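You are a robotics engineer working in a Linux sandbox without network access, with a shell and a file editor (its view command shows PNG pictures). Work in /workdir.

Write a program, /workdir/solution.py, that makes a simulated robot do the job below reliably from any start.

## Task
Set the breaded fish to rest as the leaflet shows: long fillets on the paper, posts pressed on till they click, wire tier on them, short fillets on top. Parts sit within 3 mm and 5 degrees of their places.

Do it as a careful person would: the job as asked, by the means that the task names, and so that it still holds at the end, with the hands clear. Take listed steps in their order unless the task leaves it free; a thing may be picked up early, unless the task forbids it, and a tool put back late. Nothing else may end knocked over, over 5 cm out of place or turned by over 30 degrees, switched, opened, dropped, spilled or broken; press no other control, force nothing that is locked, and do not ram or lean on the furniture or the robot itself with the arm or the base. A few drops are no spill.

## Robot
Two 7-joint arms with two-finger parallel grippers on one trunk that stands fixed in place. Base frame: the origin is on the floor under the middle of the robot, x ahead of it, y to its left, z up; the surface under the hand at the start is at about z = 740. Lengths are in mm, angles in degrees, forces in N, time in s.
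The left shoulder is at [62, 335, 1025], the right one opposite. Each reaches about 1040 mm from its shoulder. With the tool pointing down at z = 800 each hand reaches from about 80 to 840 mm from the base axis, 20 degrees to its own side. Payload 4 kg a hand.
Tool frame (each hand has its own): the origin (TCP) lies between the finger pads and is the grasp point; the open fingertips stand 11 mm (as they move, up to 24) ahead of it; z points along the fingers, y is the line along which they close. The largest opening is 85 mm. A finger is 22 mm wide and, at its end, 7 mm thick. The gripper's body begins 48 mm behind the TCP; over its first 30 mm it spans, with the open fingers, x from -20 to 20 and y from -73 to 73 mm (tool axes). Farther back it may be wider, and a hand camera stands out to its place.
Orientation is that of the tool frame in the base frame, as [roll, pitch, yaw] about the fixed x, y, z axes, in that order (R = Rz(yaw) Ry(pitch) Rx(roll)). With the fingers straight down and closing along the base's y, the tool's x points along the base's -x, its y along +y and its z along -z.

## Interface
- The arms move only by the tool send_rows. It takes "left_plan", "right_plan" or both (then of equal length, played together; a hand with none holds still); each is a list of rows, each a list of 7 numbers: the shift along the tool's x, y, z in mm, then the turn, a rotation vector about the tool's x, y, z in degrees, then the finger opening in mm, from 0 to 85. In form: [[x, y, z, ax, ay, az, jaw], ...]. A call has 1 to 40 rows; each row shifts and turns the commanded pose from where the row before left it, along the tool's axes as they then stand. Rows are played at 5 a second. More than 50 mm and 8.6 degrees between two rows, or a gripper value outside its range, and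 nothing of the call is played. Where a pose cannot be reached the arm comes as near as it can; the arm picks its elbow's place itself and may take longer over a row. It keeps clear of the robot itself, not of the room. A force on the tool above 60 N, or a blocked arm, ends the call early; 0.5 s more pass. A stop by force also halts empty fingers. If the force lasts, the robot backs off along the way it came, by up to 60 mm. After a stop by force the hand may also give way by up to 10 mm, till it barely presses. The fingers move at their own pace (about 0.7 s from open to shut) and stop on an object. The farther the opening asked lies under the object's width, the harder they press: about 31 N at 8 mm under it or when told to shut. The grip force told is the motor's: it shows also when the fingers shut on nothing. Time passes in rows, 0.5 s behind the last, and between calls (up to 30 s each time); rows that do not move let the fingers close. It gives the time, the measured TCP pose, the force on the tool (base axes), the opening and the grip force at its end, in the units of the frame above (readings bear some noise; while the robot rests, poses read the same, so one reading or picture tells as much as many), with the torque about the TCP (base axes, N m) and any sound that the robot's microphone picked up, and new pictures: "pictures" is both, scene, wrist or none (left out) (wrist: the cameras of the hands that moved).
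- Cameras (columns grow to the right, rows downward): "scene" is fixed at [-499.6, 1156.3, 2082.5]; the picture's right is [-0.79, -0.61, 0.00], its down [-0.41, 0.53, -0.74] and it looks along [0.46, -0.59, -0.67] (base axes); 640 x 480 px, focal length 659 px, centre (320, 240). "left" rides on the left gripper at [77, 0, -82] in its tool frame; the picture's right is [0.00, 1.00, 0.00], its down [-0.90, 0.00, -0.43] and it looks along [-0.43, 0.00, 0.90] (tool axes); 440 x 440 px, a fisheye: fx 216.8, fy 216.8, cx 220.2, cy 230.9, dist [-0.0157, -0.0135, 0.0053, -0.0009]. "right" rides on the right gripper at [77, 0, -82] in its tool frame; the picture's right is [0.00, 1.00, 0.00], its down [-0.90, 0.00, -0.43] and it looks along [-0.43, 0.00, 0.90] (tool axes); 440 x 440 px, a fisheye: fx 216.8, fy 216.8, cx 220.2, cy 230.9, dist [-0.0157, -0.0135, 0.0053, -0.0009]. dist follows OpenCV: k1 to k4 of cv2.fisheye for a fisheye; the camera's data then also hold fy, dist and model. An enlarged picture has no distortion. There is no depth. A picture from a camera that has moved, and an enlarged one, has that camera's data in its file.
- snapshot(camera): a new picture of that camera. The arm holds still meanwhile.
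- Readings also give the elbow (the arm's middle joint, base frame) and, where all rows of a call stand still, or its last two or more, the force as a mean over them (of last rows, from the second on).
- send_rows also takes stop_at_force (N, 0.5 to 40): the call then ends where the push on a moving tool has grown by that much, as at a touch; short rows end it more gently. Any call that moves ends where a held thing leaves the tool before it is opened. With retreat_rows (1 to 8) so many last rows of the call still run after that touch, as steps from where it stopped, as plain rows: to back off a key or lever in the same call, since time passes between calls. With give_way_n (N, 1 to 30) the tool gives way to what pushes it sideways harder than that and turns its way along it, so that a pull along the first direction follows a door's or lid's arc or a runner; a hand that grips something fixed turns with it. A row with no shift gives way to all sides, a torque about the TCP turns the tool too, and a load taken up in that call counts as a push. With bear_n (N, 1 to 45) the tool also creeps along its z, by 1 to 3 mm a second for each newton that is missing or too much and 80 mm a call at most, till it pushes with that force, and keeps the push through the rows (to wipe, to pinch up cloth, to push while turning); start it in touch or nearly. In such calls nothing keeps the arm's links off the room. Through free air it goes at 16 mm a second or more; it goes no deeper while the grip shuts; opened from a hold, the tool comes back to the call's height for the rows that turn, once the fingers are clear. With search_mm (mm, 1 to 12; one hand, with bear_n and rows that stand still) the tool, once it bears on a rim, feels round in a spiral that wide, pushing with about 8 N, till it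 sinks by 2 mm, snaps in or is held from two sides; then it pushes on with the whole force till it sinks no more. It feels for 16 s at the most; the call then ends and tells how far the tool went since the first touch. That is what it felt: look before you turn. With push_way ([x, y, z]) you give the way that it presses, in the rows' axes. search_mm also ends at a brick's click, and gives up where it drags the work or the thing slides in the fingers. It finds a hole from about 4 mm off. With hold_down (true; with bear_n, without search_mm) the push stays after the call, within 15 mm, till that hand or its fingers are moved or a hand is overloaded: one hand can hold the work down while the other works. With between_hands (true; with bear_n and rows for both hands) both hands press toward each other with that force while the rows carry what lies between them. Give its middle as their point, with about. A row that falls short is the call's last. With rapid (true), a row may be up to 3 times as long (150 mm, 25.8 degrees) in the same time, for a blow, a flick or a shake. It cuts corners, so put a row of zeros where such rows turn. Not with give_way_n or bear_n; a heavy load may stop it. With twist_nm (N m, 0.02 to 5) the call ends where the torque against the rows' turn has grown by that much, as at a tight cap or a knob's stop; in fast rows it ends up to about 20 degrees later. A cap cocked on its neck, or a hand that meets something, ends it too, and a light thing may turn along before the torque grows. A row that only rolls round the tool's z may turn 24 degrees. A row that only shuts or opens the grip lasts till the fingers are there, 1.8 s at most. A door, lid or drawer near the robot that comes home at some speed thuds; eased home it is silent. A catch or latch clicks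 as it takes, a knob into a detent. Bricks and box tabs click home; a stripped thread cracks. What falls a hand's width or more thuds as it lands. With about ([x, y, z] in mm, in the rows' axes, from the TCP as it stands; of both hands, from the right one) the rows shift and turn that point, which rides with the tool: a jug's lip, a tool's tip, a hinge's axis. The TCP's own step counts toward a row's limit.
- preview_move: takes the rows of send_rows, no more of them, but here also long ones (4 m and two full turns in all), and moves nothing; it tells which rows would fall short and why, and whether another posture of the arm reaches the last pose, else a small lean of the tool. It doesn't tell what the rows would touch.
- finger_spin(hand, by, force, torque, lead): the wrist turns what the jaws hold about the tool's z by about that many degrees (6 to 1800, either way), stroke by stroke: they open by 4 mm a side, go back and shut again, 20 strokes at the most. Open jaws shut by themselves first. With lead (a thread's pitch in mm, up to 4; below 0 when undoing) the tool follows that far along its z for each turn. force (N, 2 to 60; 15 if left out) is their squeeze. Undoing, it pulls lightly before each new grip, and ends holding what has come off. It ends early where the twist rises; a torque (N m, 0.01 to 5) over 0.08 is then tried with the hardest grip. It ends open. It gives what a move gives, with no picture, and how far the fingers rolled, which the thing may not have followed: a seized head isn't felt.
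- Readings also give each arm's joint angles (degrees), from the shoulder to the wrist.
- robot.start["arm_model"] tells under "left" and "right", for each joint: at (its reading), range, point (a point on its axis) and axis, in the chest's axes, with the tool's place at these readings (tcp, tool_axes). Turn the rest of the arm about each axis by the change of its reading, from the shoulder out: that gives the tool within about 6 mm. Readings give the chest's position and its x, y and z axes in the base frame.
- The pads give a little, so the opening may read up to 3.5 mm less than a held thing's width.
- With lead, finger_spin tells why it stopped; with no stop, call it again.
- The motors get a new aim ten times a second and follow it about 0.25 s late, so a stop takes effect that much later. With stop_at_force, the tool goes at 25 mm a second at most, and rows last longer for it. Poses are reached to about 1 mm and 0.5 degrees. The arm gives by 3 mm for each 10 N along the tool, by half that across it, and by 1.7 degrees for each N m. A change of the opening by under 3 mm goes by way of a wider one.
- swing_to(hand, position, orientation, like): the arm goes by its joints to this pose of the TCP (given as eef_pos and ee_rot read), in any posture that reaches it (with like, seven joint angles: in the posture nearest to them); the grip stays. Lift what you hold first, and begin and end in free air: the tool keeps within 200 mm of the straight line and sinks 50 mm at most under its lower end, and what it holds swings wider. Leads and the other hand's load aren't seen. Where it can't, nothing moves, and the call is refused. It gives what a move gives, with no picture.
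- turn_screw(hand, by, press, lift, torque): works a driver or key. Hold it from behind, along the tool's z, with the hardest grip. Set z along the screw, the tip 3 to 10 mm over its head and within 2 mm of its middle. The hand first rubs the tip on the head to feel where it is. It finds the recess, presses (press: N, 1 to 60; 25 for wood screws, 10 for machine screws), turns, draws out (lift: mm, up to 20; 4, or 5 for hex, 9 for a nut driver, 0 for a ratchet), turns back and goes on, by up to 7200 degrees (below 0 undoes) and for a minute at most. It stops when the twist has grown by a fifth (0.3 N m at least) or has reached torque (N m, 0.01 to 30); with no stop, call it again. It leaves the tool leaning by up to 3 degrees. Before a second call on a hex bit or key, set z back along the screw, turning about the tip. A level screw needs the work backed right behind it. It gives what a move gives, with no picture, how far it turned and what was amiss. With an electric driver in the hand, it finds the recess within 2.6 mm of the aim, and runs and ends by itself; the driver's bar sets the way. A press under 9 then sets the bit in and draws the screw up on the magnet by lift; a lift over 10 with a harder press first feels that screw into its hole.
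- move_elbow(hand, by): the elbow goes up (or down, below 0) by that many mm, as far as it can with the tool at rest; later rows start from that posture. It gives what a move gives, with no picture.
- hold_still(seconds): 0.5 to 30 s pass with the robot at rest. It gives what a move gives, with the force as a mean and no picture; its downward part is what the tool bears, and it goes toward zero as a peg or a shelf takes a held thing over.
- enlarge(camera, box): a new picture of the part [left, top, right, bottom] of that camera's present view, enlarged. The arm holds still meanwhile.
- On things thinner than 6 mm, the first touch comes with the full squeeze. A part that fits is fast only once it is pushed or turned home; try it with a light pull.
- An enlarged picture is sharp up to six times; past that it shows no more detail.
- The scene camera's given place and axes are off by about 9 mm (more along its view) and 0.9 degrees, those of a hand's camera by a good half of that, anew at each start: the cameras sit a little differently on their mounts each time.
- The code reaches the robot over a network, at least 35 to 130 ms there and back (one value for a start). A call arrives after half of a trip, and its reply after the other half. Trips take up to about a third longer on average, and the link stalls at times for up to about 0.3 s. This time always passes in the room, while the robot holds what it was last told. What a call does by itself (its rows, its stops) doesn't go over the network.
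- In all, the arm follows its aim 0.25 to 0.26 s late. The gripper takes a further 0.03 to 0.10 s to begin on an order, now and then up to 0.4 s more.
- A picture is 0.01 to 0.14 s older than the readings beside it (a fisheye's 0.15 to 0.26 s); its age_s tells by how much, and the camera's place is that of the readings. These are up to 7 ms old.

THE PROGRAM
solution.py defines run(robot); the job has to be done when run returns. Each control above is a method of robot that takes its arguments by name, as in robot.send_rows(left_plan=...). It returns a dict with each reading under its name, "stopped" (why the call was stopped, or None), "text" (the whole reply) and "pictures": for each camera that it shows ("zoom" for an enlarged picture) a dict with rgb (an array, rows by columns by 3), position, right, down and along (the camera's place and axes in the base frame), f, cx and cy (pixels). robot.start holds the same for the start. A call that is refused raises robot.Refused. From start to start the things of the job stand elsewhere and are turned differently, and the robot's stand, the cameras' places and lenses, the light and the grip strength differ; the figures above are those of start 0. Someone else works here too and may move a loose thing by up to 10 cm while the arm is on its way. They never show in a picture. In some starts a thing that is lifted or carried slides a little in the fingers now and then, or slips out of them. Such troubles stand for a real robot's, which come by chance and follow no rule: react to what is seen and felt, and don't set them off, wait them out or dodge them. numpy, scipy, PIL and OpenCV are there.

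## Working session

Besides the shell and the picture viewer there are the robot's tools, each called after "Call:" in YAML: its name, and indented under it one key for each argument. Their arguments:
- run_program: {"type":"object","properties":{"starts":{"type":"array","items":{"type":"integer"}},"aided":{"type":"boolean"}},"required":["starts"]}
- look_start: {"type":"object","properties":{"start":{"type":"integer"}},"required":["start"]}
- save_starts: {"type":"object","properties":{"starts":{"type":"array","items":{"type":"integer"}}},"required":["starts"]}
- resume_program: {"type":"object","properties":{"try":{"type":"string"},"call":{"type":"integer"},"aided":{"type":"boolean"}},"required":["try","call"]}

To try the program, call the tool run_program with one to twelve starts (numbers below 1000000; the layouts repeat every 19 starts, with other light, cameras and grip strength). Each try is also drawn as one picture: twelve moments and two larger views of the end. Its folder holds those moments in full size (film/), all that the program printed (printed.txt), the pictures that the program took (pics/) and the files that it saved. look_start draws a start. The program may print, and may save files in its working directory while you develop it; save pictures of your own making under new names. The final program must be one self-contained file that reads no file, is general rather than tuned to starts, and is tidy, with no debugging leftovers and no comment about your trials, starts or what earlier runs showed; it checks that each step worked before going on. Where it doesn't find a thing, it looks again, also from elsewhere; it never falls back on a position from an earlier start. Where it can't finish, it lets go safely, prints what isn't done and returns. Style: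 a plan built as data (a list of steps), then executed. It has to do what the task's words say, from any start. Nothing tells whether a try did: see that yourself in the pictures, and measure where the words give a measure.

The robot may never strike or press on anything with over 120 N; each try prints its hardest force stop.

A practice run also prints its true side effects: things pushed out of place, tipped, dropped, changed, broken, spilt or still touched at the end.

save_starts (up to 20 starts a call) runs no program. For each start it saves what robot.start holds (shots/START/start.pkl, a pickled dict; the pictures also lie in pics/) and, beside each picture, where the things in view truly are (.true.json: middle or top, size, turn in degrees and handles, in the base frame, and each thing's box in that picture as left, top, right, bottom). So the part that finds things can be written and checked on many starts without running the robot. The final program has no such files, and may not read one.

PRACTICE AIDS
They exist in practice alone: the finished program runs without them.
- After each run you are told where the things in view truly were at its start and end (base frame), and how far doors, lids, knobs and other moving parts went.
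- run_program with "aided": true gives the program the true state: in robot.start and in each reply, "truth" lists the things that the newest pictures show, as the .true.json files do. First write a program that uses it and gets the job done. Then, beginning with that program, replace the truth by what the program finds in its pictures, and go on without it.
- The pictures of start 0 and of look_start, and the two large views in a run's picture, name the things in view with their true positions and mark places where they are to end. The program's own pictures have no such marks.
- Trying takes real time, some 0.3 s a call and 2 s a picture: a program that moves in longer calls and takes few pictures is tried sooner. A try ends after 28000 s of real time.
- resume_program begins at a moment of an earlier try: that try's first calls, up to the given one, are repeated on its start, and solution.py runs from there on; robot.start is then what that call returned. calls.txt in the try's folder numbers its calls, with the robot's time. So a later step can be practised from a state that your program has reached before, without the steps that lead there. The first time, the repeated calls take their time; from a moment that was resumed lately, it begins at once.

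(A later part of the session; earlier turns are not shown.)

```bash
cd /workdir/dev; ls -la; wc -l ?_*.py; cat a_core.py b_arm.py
```

```text
total 200
drwxr-xr-x 2 agent agent 4096 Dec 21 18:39 .
drwxr-xr-x 9 agent agent 4096 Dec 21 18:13 ..
-rw-r--r-- 1 agent agent 3093 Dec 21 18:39 a_core.py
-rw-r--r-- 1 agent agent 9565 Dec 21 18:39 b_arm.py
-rw-r--r-- 1 agent agent 3344 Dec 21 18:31 c_view.py
-rw-r--r-- 1 agent agent 1486 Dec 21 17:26 cam.py
-rw-r--r-- 1 agent agent 9833 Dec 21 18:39 d_fit.py
-rw-r--r-- 1 agent agent 4856 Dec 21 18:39 e_shapes.py
-rw-r--r-- 1 agent agent 8878 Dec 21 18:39 f_scene.py
-rw-r--r-- 1 agent agent 6841 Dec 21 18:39 g_plan.py
-rw-r--r-- 1 agent agent 1256 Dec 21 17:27 leaf.py
-rw-r--r-- 1 agent agent  472 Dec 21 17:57 mkcal.py
-rw-r--r-- 1 agent agent  791 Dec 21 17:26 mont.py
-rw-r--r-- 1 agent agent 4648 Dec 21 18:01 mounts.pkl
-rw-r--r-- 1 agent agent 1833 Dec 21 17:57 off.py
-rw-r--r-- 1 agent agent 1232 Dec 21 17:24 p1.py
-rw-r--r-- 1 agent agent 2200 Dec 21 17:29 p2.py
-rw-r--r-- 1 agent agent 2347 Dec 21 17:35 p3.py
-rw-r--r-- 1 agent agent 2063 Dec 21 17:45 p4.py
-rw-r--r-- 1 agent agent 2039 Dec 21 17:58 p5.py
-rw-r--r-- 1 agent agent 3558 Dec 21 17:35 probe_base.py
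-rw-r--r-- 1 agent agent  710 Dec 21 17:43 rec.py
-rw-r--r-- 1 agent agent  876 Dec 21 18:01 t_a.py
-rw-r--r-- 1 agent agent  479 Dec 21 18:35 t_b.py
-rw-r--r-- 1 agent agent 1315 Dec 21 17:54 t_cal.py
-rw-r--r-- 1 agent agent  525 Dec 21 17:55 t_cal2.py
-rw-r--r-- 1 agent agent 1485 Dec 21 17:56 t_cal3.py
-rw-r--r-- 1 agent agent 1428 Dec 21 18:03 t_det.py
-rw-r--r-- 1 agent agent 1221 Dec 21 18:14 t_det2.py
-rw-r--r-- 1 agent agent 1227 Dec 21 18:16 t_det3.py
-rw-r--r-- 1 agent agent 1715 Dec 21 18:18 t_det4.py
-rw-r--r-- 1 agent agent 1203 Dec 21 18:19 t_det5.py
-rw-r--r-- 1 agent agent 1722 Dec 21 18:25 t_det6.py
-rw-r--r-- 1 agent agent 1288 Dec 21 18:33 t_ly.py
-rw-r--r-- 1 agent agent 2031 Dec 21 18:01 t_model.py
-rw-r--r-- 1 agent agent  508 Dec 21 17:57 t_mos.py
-rw-r--r-- 1 agent agent 2417 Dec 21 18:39 t_plan.py
-rw-r--r-- 1 agent agent  887 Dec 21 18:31 t_post.py
-rw-r--r-- 1 agent agent 1564 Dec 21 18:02 t_prof.py
-rw-r--r-- 1 agent agent 1500 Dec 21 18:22 t_scan.py
-rw-r--r-- 1 agent agent  216 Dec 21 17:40 truth.py
  115 a_core.py
  192 b_arm.py
   63 c_view.py
  180 d_fit.py
   94 e_shapes.py
  172 f_scene.py
  125 g_plan.py
    9 t_a.py
    8 t_b.py
   21 t_cal.py
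   10 t_cal2.py
   24 t_cal3.py
   20 t_det.py
   19 t_det2.py
   19 t_det3.py
   26 t_det4.py
   21 t_det5.py
   25 t_det6.py
   20 t_ly.py
   28 t_model.py
   12 t_mos.py
   36 t_plan.py
   14 t_post.py
   25 t_prof.py
   18 t_scan.py
 1296 total
"""Set breaded fish to rest on a two-tier stand, as the leaflet shows.

Lengths are in mm, angles in degrees, forces in N. A pose is a 4x4 matrix in the
base frame. Every thing has its own frame with the origin in the middle of its foot.
"""
import itertools
from contextlib import suppress
from dataclasses import dataclass, replace
from functools import cached_property

import cv2
import numpy as np
from scipy.fft import fft2, ifft2, next_fast_len
from scipy.ndimage import gaussian_filter1d
from scipy.optimize import least_squares
from scipy.spatial import cKDTree
from scipy.spatial.transform import Rotation


class Trouble(Exception):
    """An attempt did not work; the step may be tried again."""


# ---------------------------------------------------------------- geometry

UP = np.array([0.0, 0.0, 1.0])


def shift(x=0.0, y=0.0, z=0.0):
    pose = np.eye(4)
    pose[:3, 3] = x, y, z
    return pose


def turn(x=0.0, y=0.0, z=0.0):
    pose = np.eye(4)
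    pose[:3, :3] = Rotation.from_rotvec([x, y, z], degrees=True).as_matrix()
    return pose


def flat(x, y, z, yaw):
    return shift(x, y, z) @ turn(z=yaw)


def pointing(yaw=0.0, lean=0.0):
    """Fingers down; a positive lean tips the wrist over the way that raises the camera."""
    return turn(z=yaw) @ turn(y=180.0 + lean)


def inverse(pose):
    return np.linalg.inv(pose)


def apply(pose, points):
    return np.asarray(points, float) @ pose[:3, :3].T + pose[:3, 3]


def raised(pose, height):
    return shift(z=height) @ pose


def unit(vector):
    return vector / (np.linalg.norm(vector, axis=-1, keepdims=True) + 1e-12)


def wrap(angle):
    return (angle + 180.0) % 360.0 - 180.0


def rotvec(pose):
    return Rotation.from_matrix(pose[:3, :3]).as_rotvec(degrees=True)


def yaw_of(pose):
    """The turn about the vertical, read from the y axis."""
    return np.degrees(np.arctan2(-pose[0, 1], pose[1, 1]))


def tilt_of(pose):
    return np.degrees(np.arccos(np.clip(pose[2, 2], -1.0, 1.0)))


def apart(a, b):
    """The level distance between two poses."""
    return float(np.linalg.norm(a[:2, 3] - b[:2, 3]))


def mismatch(a, b):
    """The distance and the angle between two poses."""
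    return np.linalg.norm(a[:3, 3] - b[:3, 3]), np.linalg.norm(rotvec(inverse(a) @ b))


def lattice(xs, ys, z=0.0):
    x, y = np.meshgrid(xs, ys)
    return np.stack([x, y, np.full(x.shape, float(z))], -1)


def fingertip(jaw):
    """How far the fingertips stand ahead of the TCP at this opening."""
    return 11.0 + 0.94 * (np.sqrt(57.15 ** 2 - (jaw / 2.0 - 4.9) ** 2) - 43.0)


def hand_boxes(jaw):
    """The hand as boxes (low corner, high corner) in the tool frame, folded at y = 0."""
    tip, pad = fingertip(jaw), jaw / 2.0
    return np.array([
        [[-11, pad, tip - 38], [11, pad + 7, tip]],
        [[-9, pad, tip - 38], [9, pad + 14, tip - 6]],
        [[-19, pad - 3, -60], [19, min(pad + 42, 73), tip - 38]],
        [[-20, -9, -110], [20, 73, -48]],
        [[-55, -9, -320], [45, 47, -62]],
        [[40, -9, -180], [90, 47, -138]],
        [[62, -9, -120], [106, 17, -74]]], float)


# ---------------------------------------------------------------- the arms

OPEN = 85.0


class Arm:
    """One arm with its hand and camera."""

    def __init__(self, robot, side, readings):
        self.robot, self.side, self.readings = robot, side, readings
        self.outward = 1.0 if side == "left" else -1.0
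        self.aim = self.pose
        self.jaw = min(self.width, OPEN)
        self.mount = np.eye(4)
        model = robot.start["arm_model"][side]
        joints = np.array(model["point"])
        self.shoulder = joints[1] @ np.array(readings["chest axes"]) + readings["chest position"]
        self.upper = np.linalg.norm(joints[3] - joints[1])
        self.fore = np.linalg.norm(joints[5] - joints[3])
        self.hand = np.linalg.norm(model["tcp"] - joints[5])
        self.roll_sign = np.sign(np.dot(model["axis"][6], self.pose[:3, 2]))
        hinge = np.array(model["axis"][5]) * np.sign(model["at"][5])
        self.roll_zero = model["at"][6] - self._roll(hinge, self.pose)
        self.lens = View(robot.start["pictures"][side], self)
        self.eye = inverse(self.pose) @ self.lens.given

    @property
    def pose(self):
        pose = shift(*self.readings[self.side + "_eef_pos"])
        angles = self.readings[self.side + "_ee_rot"]
        pose[:3, :3] = Rotation.from_euler("xyz", angles, degrees=True).as_matrix()
        return pose

    @property
    def width(self):
        return float(self.readings[self.side + "_grip_width"])

    @property
    def joints(self):
        return self.readings[self.side + "_joint angles"]

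    def _roll(self, hinge, pose):
        return self.roll_sign * np.degrees(np.arctan2(hinge @ pose[:3, 0], hinge @ pose[:3, 1]))

    def posture(self, pose):
        """With the elbow up: the room left in the joints (0 at the edge of use), and joint 7."""
        span = pose[:3, 3] - self.hand * pose[:3, 2] - self.shoulder
        length = np.linalg.norm(span)
        cos = np.clip((self.fore ** 2 + length ** 2 - self.upper ** 2) / (2 * self.fore * length), -1, 1)
        ahead = span / length
        across = unit(np.cross(UP, ahead))
        forearm = ahead * cos - np.cross(ahead, across) * np.sqrt(1 - cos ** 2)
        hinge = unit(np.cross(forearm, pose[:3, 2]))
        bend = np.degrees(np.arccos(np.clip(forearm @ pose[:3, 2], -1, 1)))
        roll = wrap(self.roll_zero + self._roll(hinge, pose))
        room = min((self.upper + self.fore - 14 - length) / 2, (length - 265) / 2,
                   (np.hypot(*span[:2]) - 150) / 2, 112 - bend, bend - 10,
                   60 * (hinge @ across + 0.3), 162 - abs(roll))
        return room, roll

    def room(self, *poses):
        return min(self.posture(pose)[0] for pose in poses)

    def sweep(self, start, goal, roll):
        """The turn about the vertical from start, with joint 7 at roll, that keeps joint 7 in range."""
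        short = wrap(yaw_of(goal) - yaw_of(start))
        by_joint = -self.roll_sign * (self.posture(goal)[1] - roll)
        return short + 360.0 * round((by_joint - short) / 360.0)

    @staticmethod
    def between(start, goal, sweep, share, load=None):
        """A pose on the way. A load (its pose in the tool frame) goes straight and keeps its tilt."""
        if load is None:
            ends = [rotvec(p @ inverse(pointing(yaw_of(p)))) for p in (start, goal)]
            pose = turn(*(ends[0] + share * (ends[1] - ends[0]))) @ pointing(yaw_of(start) + share * sweep)
            point = np.zeros(3)
        else:
            rest = rotvec(inverse(start) @ turn(z=-sweep) @ goal)
            pose = turn(z=share * sweep) @ start @ turn(*(share * rest))
            point = load[:3, 3]
        pose[:3, 3] = (1 - share) * apply(start, point) + share * apply(goal, point) - pose[:3, :3] @ point
        return pose

    def room_between(self, start, goal, load):
        sweep = self.sweep(start, goal, self.posture(start)[1])
        return self.room(*(self.between(start, goal, sweep, s, load) for s in np.linspace(0, 1, 7)))

    def leg(self, start, goal, sweep, pace, load=None):
        """The poses of the rows from start to goal, easing in and out."""
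        reach = 0.0 if load is None else np.linalg.norm(load[:2, 3]) * np.radians(abs(sweep))
        angle = abs(sweep) + np.linalg.norm(rotvec(inverse(start) @ turn(z=-sweep) @ goal))
        lean = np.degrees(np.arccos(np.clip(-min(start[2, 2], goal[2, 2], key=abs), -1, 1)))
        need = max((mismatch(start, goal)[0] + reach) / pace, angle * (1 + lean / 90) / min(7.5, pace / 4))
        count = int(np.ceil(need)) + (2 if need > 1 else 0) or 1
        steps = np.minimum(np.minimum(np.arange(1, count + 1), np.arange(count, 0, -1)), 2)
        return [self.between(start, goal, sweep, s, load) for s in np.cumsum(steps) / steps.sum()]

    def call(self, control, **arguments):
        reply = getattr(self.robot, control)(**arguments)
        self.readings.update({key: value for key, value in reply.items() if key != "pictures"})
        return reply

    def play(self, poses, **options):
        """Send the poses as rows. Returns the last reply."""
        for first in range(0, len(poses), 40):
            rows = []
            for pose in poses[first:first + 40]:
                step = inverse(self.aim) @ pose
                rows.append([*map(float, step[:3, 3]), *map(float, rotvec(step)), float(self.jaw)])
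                self.aim = pose
            reply = self.call("send_rows", **{self.side + "_plan": rows}, **options)
            if reply["stopped"] or "bear_n" in options:
                self.aim = self.pose
                break
        return reply

    def move(self, *goals, pace=45.0, load=None):
        """Go through free air by way of these poses and come to rest."""
        roll = self.joints[6]
        poses, start = [], self.aim
        for goal in goals:
            poses += self.leg(start, goal, self.sweep(start, goal, roll), pace, load)
            start, roll = goal, self.posture(goal)[1]
        for _ in range(3):
            reply = self.play(poses + [start] * 2)
            if reply["stopped"]:
                raise Trouble(f"the {self.side} arm was stopped: {reply['stopped']}")
            distance, angle = mismatch(self.pose, start)
            if distance < 4.0 and angle < 2.0:
                return
            self.aim = self.pose
            poses = self.leg(self.aim, start, wrap(yaw_of(start) - yaw_of(self.aim)), 20.0, load)
        raise Trouble(f"the {self.side} arm fell short of its goal")

    def straighten(self):
        """In free air, bring the elbow up and the shoulder to the middle of its range."""
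        pose = self.pose
        span = pose[:3, 3] - self.hand * pose[:3, 2] - self.shoulder
        bearing, length = np.degrees(np.arctan2(span[1], span[0])), np.linalg.norm(span)
        rise = np.arcsin(span[2] / length) + np.arccos(min(
            (self.upper ** 2 + length ** 2 - self.fore ** 2) / (2 * self.upper * length), 1.0))
        if self.readings[self.side + "_elbow"][2] < self.shoulder[2] + self.upper * np.sin(rise) - 25.0:
            self.call("move_elbow", hand=self.side, by=300.0)
        if abs(self.joints[0] + bearing) > 80.0:
            like = [-bearing, 90.0 - np.degrees(rise), 0.0, self.joints[3], 0.0, 70.0, self.posture(pose)[1]]
            with suppress(self.robot.Refused):
                self.call("swing_to", hand=self.side, like=[float(angle) for angle in like],
                          position=self.readings[self.side + "_eef_pos"],
                          orientation=self.readings[self.side + "_ee_rot"])
        if mismatch(self.pose, pose)[0] > 0.0:
            self.aim = self.pose

    def settle(self, goal, within=0.5):
        """Take out the small error that the arm comes to rest with."""
        for _ in range(4):
            error = goal[:3, 3] - self.pose[:3, 3]
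            if np.linalg.norm(error[:2]) < within:
                return
            self.play([shift(*(0.8 * error)) @ self.aim] * 2)

    def feel(self, goal, force):
        """Go slowly in a straight line; True where a touch ended the move."""
        sweep = wrap(yaw_of(goal) - yaw_of(self.aim))
        count = int(mismatch(self.aim, goal)[0] / 4.0) + 1
        poses = [self.between(self.aim, goal, sweep, (i + 1) / count, np.eye(4)) for i in range(count)]
        return bool(self.play(poses, stop_at_force=force)["stopped"])

    def grip(self, jaw):
        self.jaw = float(np.clip(jaw, 0.0, OPEN))
        self.play([self.aim])

    def snapshot(self):
        return View(self.call("snapshot", camera=self.side)["pictures"][self.side], self)

    def enlarge(self, points):
        """A sharper picture of the part of the view that holds these points."""
        self.lens.given = self.pose @ self.eye
        size = np.array(self.lens.size)
        pixels = np.clip(self.lens.project(points), 30, size - 30)
        low, high = pixels.min(0), pixels.max(0)
        half = max((high - low).max() / 2, 30.0)
        middle = np.clip((low + high) / 2, half, size - half)
        box = [float(v) for v in (*(middle - half), *(middle + half))]
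        return View(self.call("enlarge", camera=self.side, box=box)["pictures"]["zoom"], self)

    def looking(self, point, yaw, lean, distance):
        """The pose at which the camera looks straight at a point; yaw counts from the shoulder's bearing."""
        pose = pointing(np.degrees(np.arctan2(*(point - self.shoulder)[1::-1])) + yaw, lean)
        camera = pose @ self.eye
        return shift(*(point - distance * camera[:3, 2] - camera[:3, 3])) @ pose
```

```bash
cd /workdir/dev; cat c_view.py d_fit.py
```

```text
# ---------------------------------------------------------------- pictures

class View:
    """A picture of a hand camera, with where the camera and the hand stood."""

    def __init__(self, picture, arm):
        self.arm, self.tool, self.boxes = arm, arm.pose, hand_boxes(min(arm.width, OPEN))[:4]
        self.given = shift(*picture["position"])
        axes = np.stack([picture["right"], picture["down"], picture["along"]], 1)
        self.given[:3, :3] = Rotation.from_matrix(axes).as_matrix()
        self.focal = np.array([picture["f"], picture.get("fy", picture["f"])], float)
        self.centre = np.array([picture["cx"], picture["cy"]], float)
        self.dist = picture["dist"] if picture.get("model") == "fisheye" else None
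        self.rgb = np.asarray(picture["rgb"])
        self.size = self.rgb.shape[1::-1]
        self.image = np.log(self.rgb.astype(np.float32) + 12.0)

    @property
    def camera(self):
        return self.given @ self.arm.mount

    def project(self, points):
        local = apply(inverse(self.camera), points)
        if self.dist is None:
            scale = 1.0 / np.maximum(local[..., 2], 1e-3)
        else:
            radius = np.hypot(local[..., 0], local[..., 1]) + 1e-9
            angle = np.arctan2(radius, local[..., 2])
            scale = angle * np.polyval([*self.dist[::-1], 1.0], angle ** 2) / radius
        return self.centre + self.focal * local[..., :2] * scale[..., None]

    def sees(self, points, margin=2.0, screens=()):
        """Which points lie in the picture and are hidden neither by the hand nor by the screening things."""
        pixels, eye = self.project(points), self.camera[:3, 3]
        seen = ((pixels > 2) & (pixels < np.array(self.size) - 3)).all(-1)
        seen &= unit(points - eye) @ self.camera[:3, 2] > 0.53
        solids = [(self.tool, self.boxes), (self.tool @ np.diag([1, -1, 1, 1]), self.boxes)]
        solids += [(thing.pose, thing.kind.boxes) for thing in screens]
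        for pose, boxes in solids:
            origin = apply(inverse(pose), eye)
            rays = apply(inverse(pose), points) - origin + 1e-9
            for low, high in boxes:
                a, b = (low - margin - origin) / rays, (high + margin - origin) / rays
                enter, leave = np.minimum(a, b).max(-1), np.maximum(a, b).min(-1)
                seen &= ~((enter < leave) & (enter > 0) & (enter < 1))
        return seen

    def colours(self, pixels):
        """The logarithms of red, green and blue at an array of pixels with two leading axes."""
        u, v = pixels[..., 0].astype(np.float32), pixels[..., 1].astype(np.float32)
        return cv2.remap(self.image, u, v, cv2.INTER_LINEAR, borderMode=cv2.BORDER_REPLICATE)

    def overhead(self, xs, ys, height, screens):
        """The colours on a level grid, and weights that tell how well each cell is seen."""
        def spread(values):
            return cv2.resize(values.astype(np.float32), None, fx=4, fy=4)[4:len(ys) + 4, 4:len(xs) + 4]

        coarse = lattice(*(v[0] + (v[1] - v[0]) * (np.arange(-4, len(v) + 8, 4) + 1.5) for v in (xs, ys)), height)
        rays = self.camera[:3, 3] - coarse
        weight = self.sees(coarse, 6.0, screens) * unit(rays)[..., 2] ** 8 * 250.0 / np.linalg.norm(rays, axis=-1)
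        return self.colours(spread(self.project(coarse))), spread(weight)


# ---------------------------------------------------------------- fitting shapes to pictures

LEVEL = (0, 1, 5)
ANY_WAY = (0, 1, 2, 3, 4, 5)


@dataclass(eq=False)
class Part:
    """A convex piece of a thing."""
    points: np.ndarray
    tones: list             # weights of red, green and blue that give more on the part than beside it
    contrast: float = 0.02  # the fall in tone per mm that makes a fair edge
    hazy: float = 0.0       # the share of its outline that may show no edge

    def silhouette(self, eye, count):
        """Points spread evenly along the outline that is seen from the eye."""
        rays = self.points - eye
        ahead = unit(rays.mean(0))
        plane = rays @ np.linalg.svd(ahead[None])[2][1:].T / np.maximum(rays @ ahead, 1.0)[:, None]
        ring = cv2.convexHull(plane.astype(np.float32), returnPoints=False)[:, 0]
        ring = np.append(ring, ring[0])
        run = np.append(0.0, np.cumsum(np.linalg.norm(np.diff(plane[ring], axis=0), axis=1)))
        at = (np.arange(count) + 0.5) * run[-1] / count
        return np.stack([np.interp(at, run, column) for column in self.points[ring].T], 1)


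def outward(ring):
    """The outward normals of a closed line in a plane."""
    normals = unit(np.roll(ring, -1, 0) - np.roll(ring, 1, 0))[:, ::-1] * [1, -1]
    return normals * np.sign(np.sum(normals * (ring - ring.mean(0))))


def nudged(pose, change, free=ANY_WAY):
    """The pose shifted along, and turned about, those of its own six axes that are free."""
    full = np.zeros(6)
    full[list(free)] = change
    return pose @ shift(*full[:3]) @ turn(*full[3:])


class Outline:
    """The edges that one view shows near the outline that a part has at a pose."""

    COUNT = 72

    def __init__(self, view, part, pose, reach, screens):
        eye = apply(inverse(pose), view.camera[:3, 3])
        points = part.silhouette(eye, self.COUNT)
        seen = view.sees(apply(pose, points), screens=screens)
        pixels = view.project(apply(pose, points))
        normals, tangents = outward(pixels), np.roll(pixels, -1, 0) - np.roll(pixels, 1, 0)
        self.scale = view.focal[0] / np.linalg.norm(part.points.mean(0) - eye)
        self.pitch = max(0.5 / self.scale, 0.3)
        self.middle = int(reach / self.pitch) + 2
        self.steps = np.arange(-self.middle, self.middle + 1) * self.pitch
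        across = self.scale * self.steps[:, None] * normals[:, None]
        colours = np.mean([view.colours((pixels + k * tangents)[:, None] + across) for k in (-0.17, 0, 0.17)], 0)
        slopes = gaussian_filter1d(colours[seen], 2.0, axis=1, order=1, mode="nearest") / self.pitch
        fall = (-slopes @ np.transpose(part.tones)).max(-1)
        self.view, self.points, self.pixels, self.normals = view, points[seen], pixels[seen], normals[seen]
        self.fall, self.score = fall, fall / (np.abs(fall) + part.contrast)

    def offsets(self, pose):
        """How far outward, in mm, the outline's points lie at another pose."""
        return np.sum((self.view.project(apply(pose, self.points)) - self.pixels) * self.normals, 1) / self.scale

    def support(self, offsets):
        """The strength of the edges at rows of such offsets."""
        columns = np.clip(np.rint(offsets / self.pitch).astype(int) + self.middle, 0, 2 * self.middle)
        return self.score[np.arange(len(self.score)), columns]

    def edges(self):
        """The offset of the strongest edge at each point, and a weight from 0 to 1 for it."""
        best = (self.fall * (1 - 0.5 * (self.steps / self.steps[-1]) ** 2))[:, 1:-1].argmax(1) + 1
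        rows = np.arange(len(best))
        before, peak, after = (self.fall[rows, best + k] for k in (-1, 0, 1))
        bend = np.maximum(2 * peak - before - after, 1e-6)
        offsets = self.steps[best] + self.pitch * np.clip((after - before) / (2 * bend), -1, 1)
        return offsets, np.maximum(self.score[rows, best], 0.0)


def fit(parts, pose, views, free=LEVEL, reach=8.0, screens=()):
    """Move the pose till the parts' outlines lie on edges. Returns it and a quality up to 1."""
    size = max(np.linalg.norm(part.points, axis=1).max() for part in parts)
    units = np.array([1.0 if axis < 3 else min(57.3 / size, 1.5) for axis in free])
    tries = np.random.default_rng(0).uniform(-1, 1, (1500, len(free)))
    for span in (reach, reach / 2, 0.0, 0.0, 0.0):
        outlines = [Outline(view, part, pose, 1.5 * span + 2.5, screens) for view in views for part in parts]
        count = sum(len(outline.points) for outline in outlines)
        if count < 25:
            return pose, 0.0
        slopes = [np.stack([o.offsets(nudged(pose, step, free)) for step in np.diag(units)]) for o in outlines]
        if span:
            votes = sum(o.support(span * tries @ slope).sum(1) for o, slope in zip(outlines, slopes))
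            change = span * tries[votes.argmax()]
        else:
            offsets, weights = (np.concatenate(column) for column in zip(*(o.edges() for o in outlines)))
            slope, change = np.concatenate(slopes, 1), np.zeros(len(free))
            for _ in range(5):
                weighed = slope * weights / (1 + (change @ slope - offsets) ** 2)
                change = np.linalg.solve(weighed @ slope.T + 0.3 * np.eye(len(free)), weighed @ offsets)
        pose = nudged(pose, change * units, free)
    support = np.concatenate([o.support(change @ slope) for o, slope in zip(outlines, slopes)])
    skipped = int(parts[0].hazy * count)
    return pose, float(np.sort(support)[skipped:skipped + count // 3].mean())


def scan(parts, views, heights, yaws, low, high, most, inset=0.0, screens=()):
    """The likeliest places (x, y, yaw) of parts between two corners, by their outlines from above."""
    rings = [part.silhouette(1e4 * UP, 160)[:, :2] for part in parts]
    cell = 2.0 if np.abs(rings).max() < 100 else 4.0
    xs, ys = (a + cell * np.arange(next_fast_len(int((b - a) / cell))) for a, b in zip(low, high))
    fields, total = np.zeros((len(parts), len(ys), len(xs)), np.complex64), 0.04 * len(heights)
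    for view, height in itertools.product(views, heights):
        image, weight = view.overhead(xs, ys, height, screens)
        total = total + weight
        for field, part in zip(fields, parts):
            down, along = np.gradient(cv2.GaussianBlur(image @ np.float32(part.tones[0]), (0, 0), 0.8), cell)
            field -= weight * (along + 1j * down) / (np.hypot(along, down) + 0.4 * part.contrast)
    spectra = fft2(fields / total)
    best, best_yaw = np.full(fields.shape[1:], -1.0), np.zeros(fields.shape[1:])
    for yaw in yaws:
        kernels = np.zeros_like(fields)
        for kernel, ring in zip(kernels, rings):
            ring = ring @ turn(z=yaw)[:2, :2].T
            normals = outward(ring)
            bends = gaussian_filter1d(np.linalg.norm(normals - np.roll(normals, 1, 0), axis=1), 4, mode="wrap")
            weights = bends / bends.sum() + 0.7 / len(ring) if inset else np.ones(len(ring))
            cells = np.rint((ring - inset * normals) / cell).astype(int)
            np.add.at(kernel, (cells[:, 1], cells[:, 0]), normals @ [1, 1j] * weights / weights.sum())
        score = ifft2((spectra * fft2(kernels).conj()).mean(0)).real
        best_yaw[score > best] = yaw
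        best = np.maximum(best, score)
    places = []
    for _ in range(most):
        row, column = np.unravel_index(best.argmax(), best.shape)
        places.append((xs[column], ys[row], best_yaw[row, column]))
        cv2.circle(best, (int(column), int(row)), 9, -1.0, -1)
    return places


def dark_spots(views, low, high, known):
    """The middles (x, y) of small things that look black from every side, but for known black places."""
    cell = 2.0
    xs, ys = (np.arange(a, b, cell) for a, b in zip(low, high))
    images, weights = zip(*(view.overhead(xs, ys, TABLE + 16.0, ()) for view in views))
    useful = np.array(weights) > np.maximum(0.4 * np.max(weights, 0), 0.01)
    red = np.where(useful, np.array(images)[..., 0], 0.0).max(0)
    usual = np.percentile(red[red > 0], 70)
    red = cv2.GaussianBlur(np.where(red > 0, red, usual).astype(np.float32), (0, 0), 1.0)
    small, large = (cv2.getStructuringElement(cv2.MORPH_ELLIPSE, (size, size)) for size in (4, 17))
    surround = cv2.morphologyEx(red, cv2.MORPH_CLOSE, large)
    darkness = (surround - red) * (surround > usual - 0.9) * ~known(lattice(xs, ys))
    spots = cv2.morphologyEx((darkness > 0.55).astype(np.uint8), cv2.MORPH_OPEN, small)
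    count, labels, _, middles = cv2.connectedComponentsWithStats(spots)
    order = sorted(range(1, count), key=lambda label: -darkness[labels == label].sum())
    return [np.array(low) + cell * middles[label] for label in order]


def calibrate(arm, views, pan):
    """Find how the arm's camera sits on its mount, from views of the paper. Returns the misfit in mm."""
    def placed(values):
        arm.mount = nudged(np.eye(4), values[:6])
        return Thing(PAN, nudged(pan.pose, values[6:9], LEVEL))

    def errors(values):
        pose = placed(values).pose
        misses = [weight * (outline.offsets(pose) - offset + values[9] / outline.scale)
                  for outline, (offset, weight) in zip(outlines, edges)]
        return np.concatenate(misses + [values[:3] / 30, values[3:6] / 4, values[9:] * reach ** 2 / 10])

    values = np.zeros(10)
    for reach in (18.0, 12.0, 8.0, 5.0, 3.0, 2.5):
        seen = placed(values)
        outlines = [Outline(view, PAN.parts[0], seen.pose, reach, [seen]) for view in views]
        edges = [outline.edges() for outline in outlines]
        values = least_squares(errors, values, loss="soft_l1" if reach > 5 else "cauchy", f_scale=reach / 8).x
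    pan.pose = placed(values).pose
    return np.mean([np.median(np.abs(offset) + 3 * (weight < 0.5)) for offset, weight in edges if len(offset)])
```

```bash
cd /workdir/dev; cat e_shapes.py f_scene.py
```

```text
# ---------------------------------------------------------------- the things of the job

TABLE = 740.0
PAPER, LINER, SEAT, TIER_SEAT, WIRES = 6.0, 12.0, 7.0, 62.0, 4.0  # heights of what things rest on
SLOTS = (-90.0, -30.0, 30.0, 90.0)                                # along the pan, for either kind of fillet
STUDS = tuple(itertools.product((-140.0, 140.0), (83.0, -83.0)))

BRIGHT, DARK = [(0.33, 0.33, 0.33)], [(-0.33, -0.33, -0.33)]
WARM, COLD, RED = [(1.0, 0.0, -1.0)], [(-1.0, 0.0, 1.0)], [(0.6, -0.6, 0.0)]
GOLDEN = [(0.6, 1.0, -0.6), (0.6, 1.4, -2.0), (0.4, 0.6, 0.0)]


@dataclass(eq=False)
class Kind:
    name: str
    parts: list         # what the cameras see of it
    boxes: np.ndarray   # what is solid of it: low and high corners
    sure: float         # the quality of a fit from which it counts as seen
    width: float = 0.0  # what the fingers read when they hold it

    @cached_property
    def cloud(self):
        """Points all over the solid boxes."""
        pitch = 3.5 if self.boxes[:, 1, 2].max() < 100 else 15.0
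        sides = [[np.linspace(a, b, int((b - a) / pitch) + 2) for a, b in zip(*box)] for box in self.boxes]
        return np.concatenate([np.stack(np.meshgrid(*side), -1).reshape(-1, 3) for side in sides])


@dataclass(eq=False)
class Thing:
    kind: Kind
    pose: np.ndarray
    place: int = None  # the number of the place that it is given to

    @property
    def cloud(self):
        return apply(self.pose, self.kind.cloud)

    def covers(self, points, half_x, half_y):
        """Which points lie over a rectangle round the thing's middle."""
        return (np.abs(apply(inverse(self.pose), points)[..., :2]) < [half_x, half_y]).all(-1)

    def overlaps(self, other):
        """Whether the two take up much the same room."""
        middles = [apply(thing.pose, thing.kind.boxes.mean(1)) for thing in (self, other)]
        return np.linalg.norm(middles[0][:, None] - middles[1], axis=2).min() < 19.0


def block(half_x, half_y, *heights):
    return np.array(list(itertools.product((-half_x, half_x), (-half_y, half_y), heights)), float)


def lathe(*rings):
    """A round body from its rings along z: (radius, height)."""
    angles = np.linspace(0, 2 * np.pi, 24, endpoint=False)
    return np.array([(r * np.cos(a), r * np.sin(a), z) for r, z in rings for a in angles])


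def walls(half_x, half_y, thickness, height):
    x, y = half_x - thickness, half_y - thickness
    return np.array([[[-half_x, y, 0], [half_x, half_y, height]], [[-half_x, -half_y, 0], [half_x, -y, height]],
                     [[x, -half_y, 0], [half_x, half_y, height]], [[-half_x, -half_y, 0], [-x, half_y, height]]])


def fillet_kind(name, sections):
    """A fillet from its rounded cross-sections, from head to tail: (y, left, right, bottom, top)."""
    angles = np.linspace(0, 2 * np.pi, 16, endpoint=False)
    across, up = (np.sign(v) * np.abs(v) ** (2 / 3) / 2 + 0.5 for v in (np.cos(angles), np.sin(angles)))
    points = [np.stack([left + (right - left) * across, np.full(16, y), low + (top - low) * up], 1)
              for y, left, right, low, top in sections]
    boxes = [[[(a[1] + b[1]) / 2, a[0], 0], [(a[2] + b[2]) / 2, b[0], max(a[4], b[4])]]
             for a, b in zip(sections, sections[1:])]
    return Kind(name, [Part(np.concatenate(points), GOLDEN)], np.array(boxes, float), 0.44, 38.5)


LONG = fillet_kind("long fillet", [
    (-68.5, -4, 1, 5, 12), (-58, -17, 14, 1, 16), (-42, -22, 19.5, 0, 18), (-20, -20, 18.5, 0, 21),
    (8, -17.5, 17.5, 0, 20.5), (40, -16, 17, 0, 15.5), (62, -9, 12, 1, 13.5), (68, -7, 7, 2, 11)])
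SHORT = fillet_kind("short fillet", [
    (-42.5, -1, 9.5, 4, 14), (-38, -10.5, 14.5, 0, 17), (-24, -20, 19, 0, 19), (-12, -19.5, 19, 0, 20),
    (5, -18, 19, 0, 18), (29, -12.5, 16, 0, 16.5), (35, -11, 15, 0, 12), (42.5, 2, 12.5, 3, 11.5)])
PAN = Kind("pan", [Part(block(126, 94, PAPER), BRIGHT, 0.04, 0.25)], walls(162.5, 106, 5, 19.5), 0.5)
TRAY = Kind("tray", [Part(block(161.5, 173.5, 29.0), COLD, 0.02, 0.25), Part(block(146.5, 159, LINER), WARM)],
            walls(158, 170.5, 5, 32), 0.4)
POST = Kind("post", [Part(lathe((9.5, 0), (9.5, 55)), DARK, 0.1, 0.35)],
            np.array([[[-8, -8, 0], [8, 8, 55]], [[-3, -3, 55], [3, 3, 72]]], float), 0.45, 19.0)
PIN = Part(lathe((3.5, 55), (3.5, 66), (1.0, 72)), BRIGHT + DARK + COLD, 0.1)
TIER = Kind("tier", [Part(apply(shift(x), block(6.5, 30, 30.0, 42.0)), RED, 0.03, 0.25) for x in (-140, 140)],
            np.array([[[-150, -93, 0], [150, 93, WIRES]], [[-147, -40, 0], [-133, 40, 43]],
                      [[133, -40, 0], [147, 40, 43]]], float), 0.45, 13.5)
LEAFLET = Kind("leaflet", [Part(np.array([[x, y, 2.04 * y] for x in (-210, 210) for y in (0, 130)]), COLD, 0.02, 0.3)],
               np.array([[[-212, 13 * k, 26.5 * k], [212, 193 - 6 * k, 26.5 * (k + 1)]] for k in range(10)]), 0.3)


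# ---------------------------------------------------------------- what stands on the table

WHOLE_TABLE = (190.0, -680.0), (920.0, 820.0)
LYING = turn(y=90.0) @ shift(z=-27.5)


def nearest(views, pose, most=3):
    """The views that show a place best."""
    views = [view for view in views if view.sees(apply(pose, block(12, 12, 10))).mean() > 0.7] or list(views)
    views.sort(key=lambda view: apart(view.camera, pose))
    return [view for view in views[:most] if apart(view.camera, pose) < apart(views[0].camera, pose) + 170.0]


def around(pose, distance):
    return pose[:2, 3] - distance, pose[:2, 3] + distance


class Scene:
    """The things that have been found, and the ways to find them."""

    def __init__(self):
        self.things = []

    def all(self, *kinds):
        return [thing for thing in self.things if thing.kind in kinds]

    def one(self, kind, place=None):
        return next((thing for thing in self.all(kind) if place in (None, thing.place)), None)

    @property
    def screens(self):
        return self.all(TRAY, PAN)

    @property
    def ceiling(self):
        """The height above which a hand or its load passes over everything but the leaflet."""
        return max([TABLE + 80.0] + [t.cloud[:, 2].max() for t in self.things if t.kind is not LEAFLET]) + 22.0

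    def spot(self, kind, number):
        """The pose of a place in the frame of the pan."""
        if kind is POST:
            return shift(*STUDS[number], SEAT)
        if kind is TIER:
            return shift(z=TIER_SEAT)
        return shift(SLOTS[number], 0.0, PAPER if kind is LONG else TIER_SEAT + WIRES)

    def support(self, x, y):
        """The height at which a fillet rests there."""
        tier, pan, tray = self.one(TIER, 0), self.one(PAN), self.one(TRAY)
        floors = ((tier, 150, 93, TIER_SEAT + WIRES), (pan, 160, 104, PAPER), (tray, 157, 170, LINER))
        return TABLE + next((z for thing, a, b, z in floors if thing and thing.covers([x, y, 0.0], a, b)), 0.0)

    def clearance(self, pose, jaw, without=None, kinds=None):
        """How far the hand stays from the table and the things; its body counts as larger than it is."""
        boxes = hand_boxes(jaw)
        margins = np.array([0.0, 0.0, 3.0, 6.0, 6.0, 8.0, 8.0])
        corners = np.array([list(itertools.product(*box.T)) for box in boxes[2:]])
        least = min(apply(pose, corners * [1, side, 1])[..., 2].min() for side in (1, -1)) - TABLE - 18.0
        for thing in self.things:
            if thing is not without and (kinds is None or thing.kind in kinds):
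                points = apply(inverse(pose) @ thing.pose, thing.kind.cloud)
                points[:, 1] = np.abs(points[:, 1])
                points = points[(np.abs(points - [25, 0, -145]) < [115, 105, 200]).all(1)]
                outside = np.maximum(np.maximum(boxes[:, None, 0] - points, points - boxes[:, None, 1]), 0.0)
                least = (np.linalg.norm(outside, axis=2) - margins[:, None]).min(initial=least)
        return least

    def gap(self, thing, pose):
        """How far a thing at another pose would be from all else."""
        tree = cKDTree(apply(pose, thing.kind.cloud))
        others = [other.cloud for other in self.things if other is not thing]
        return min(tree.query(cloud, distance_upper_bound=40.0)[0].min(initial=40.0) for cloud in others)

    # -- finding

    def find_large(self, kind, views, area=WHOLE_TABLE):
        """Look for the pan, the tray, the tier or the leaflet, and note where it is."""
        parts, height, yaws, most = kind.parts, kind.parts[0].points[:, 2].mean(), range(-224, -44, 2), 4
        if kind is LEAFLET:
            parts, height, yaws, most = [Part(block(210, 15, 0.0), COLD)], 5.0, range(-130, -49, 3), 25
        foot = TABLE + (8.0 if kind is TIER else 0.0)
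        fits = []
        for x, y, yaw in scan(parts, views, [foot + height], yaws, *area, most, screens=self.all(TRAY) * (kind is LEAFLET)):
            pose = flat(x, y, foot, yaw) @ shift(y=-15.0 * (kind is LEAFLET))
            fits.append(self.refit(Thing(kind, pose), nearest(views, pose, 4), reach=14.0))
        pose, quality = max(fits, key=lambda found: found[1])
        if quality < kind.sure:
            return None
        if not self.one(kind):
            self.things.append(Thing(kind, pose))
        self.one(kind).pose = pose
        return self.one(kind)

    def refit(self, thing, views, reach=7.0):
        """The pose near the known one that fits these views best, and its quality."""
        kind, free = thing.kind, LEVEL
        parts, screens = kind.parts, [other for other in self.screens if other.kind is not kind]
        if kind is PAN:
            screens = [thing]
        elif kind is TIER:
            free = (0, 1, 2, 4, 5) if len(views) > 1 else LEVEL
        elif kind is POST and tilt_of(thing.pose) > 20.0:
            parts, free, screens = parts + [PIN], (0, 1, 2, 3, 4), self.all(TRAY)
        elif kind is POST:
            free = (0, 1, 2) if len(views) > 1 else (0, 1)
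        return fit(parts, thing.pose, views, free, reach, screens)

    def either_way(self, fillet, views):
        """Like refit, but the fillet may also lie the other way round."""
        turned = Thing(fillet.kind, fillet.pose @ turn(z=180.0))
        return max(self.refit(fillet, views), self.refit(turned, views), key=lambda found: found[1])

    def fillets_in(self, views, area, most):
        """What looks like a fillet in the area, with its quality."""
        found = []
        for kind, level in itertools.product((LONG, SHORT), [10.0] + [TIER_SEAT] * bool(self.one(TIER, 0))):
            for x, y, yaw in scan(kind.parts, views, [TABLE + level + 8.0], range(0, 360, 8), *area, most, 2.5):
                pose = flat(x, y, self.support(x, y), yaw)
                if abs(pose[2, 3] - TABLE - level) < 25.0:
                    pose, quality = self.either_way(Thing(kind, pose), nearest(views, pose))
                    found.append((Thing(kind, pose), quality + 0.04 * (kind is LONG)))
        return found

    def posts_in(self, views, area):
        """What looks like a standing or a fallen post in the area, with its quality."""
        def known(points):
            rims = [(PAN, (167, 111), (122, 90)), (TRAY, (166, 178), (141, 154))]
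            hidden = [t.covers(points, *out) & ~t.covers(points, *inner) for k, out, inner in rims for t in self.all(k)]
            return np.any(hidden + [self.on_leaflet(points)], 0)

        found = []
        for x, y in dark_spots(views, *area, known)[:12]:
            near = nearest(views, shift(x, y, TABLE + 20.0), 4)
            fits = [self.refit(Thing(POST, shift(x, y, self.support(x, y) + 3.0)), near, 9.0)]
            if fits[0][1] < POST.sure:
                fallen = (flat(x, y, self.support(x, y) + 13.0, yaw) @ turn(y=-8.0) @ LYING for yaw in range(0, 360, 30))
                fits += [(pose, quality - 0.08) for pose, quality in (self.refit(Thing(POST, p), near, 12.0) for p in fallen)]
            pose, quality = max(fits, key=lambda each: each[1])
            found.append((Thing(POST, pose), quality))
        return found

    def on_leaflet(self, points):
        leaflet = self.one(LEAFLET)
        if not leaflet:
            return np.zeros(np.shape(points)[:-1], bool)
        return Thing(LEAFLET, leaflet.pose @ shift(y=200.0)).covers(points, 235, 208)

    def admit(self, found, leniency=0.0):
        """Note those of the things found that are new, the surest first."""
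        for thing, quality in sorted(found, key=lambda each: -each[1]):
            new = not any(thing.overlaps(other) for other in self.all(LONG, SHORT, POST))
            wanted = len(self.all(thing.kind)) < 4 and not self.on_leaflet(thing.pose[:3, 3])
            if new and wanted and quality > thing.kind.sure - leniency:
                self.things.append(thing)

    def follow(self, thing, views):
        """Bring a thing's pose up to date; where it has moved, look round its place. False if it is gone."""
        fillet = thing.kind in (LONG, SHORT)
        pose, quality = (self.either_way if fillet else self.refit)(thing, views)
        if quality < thing.kind.sure + 0.05:
            if thing.kind in (PAN, TIER):
                return quality > thing.kind.sure or bool(self.find_large(thing.kind, views, around(pose, 330.0)))
            area = around(thing.pose, 190.0)
            others = [other for other in self.all(LONG, SHORT, POST) if other is not thing]
            for other, score in self.fillets_in(views, area, 10) if fillet else self.posts_in(views, area):
                if other.kind is thing.kind and score > quality and not any(map(other.overlaps, others)):
                    pose, quality = other.pose, score
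        if quality > thing.kind.sure - 0.05:
            thing.pose = pose
        return quality > thing.kind.sure - 0.05
```

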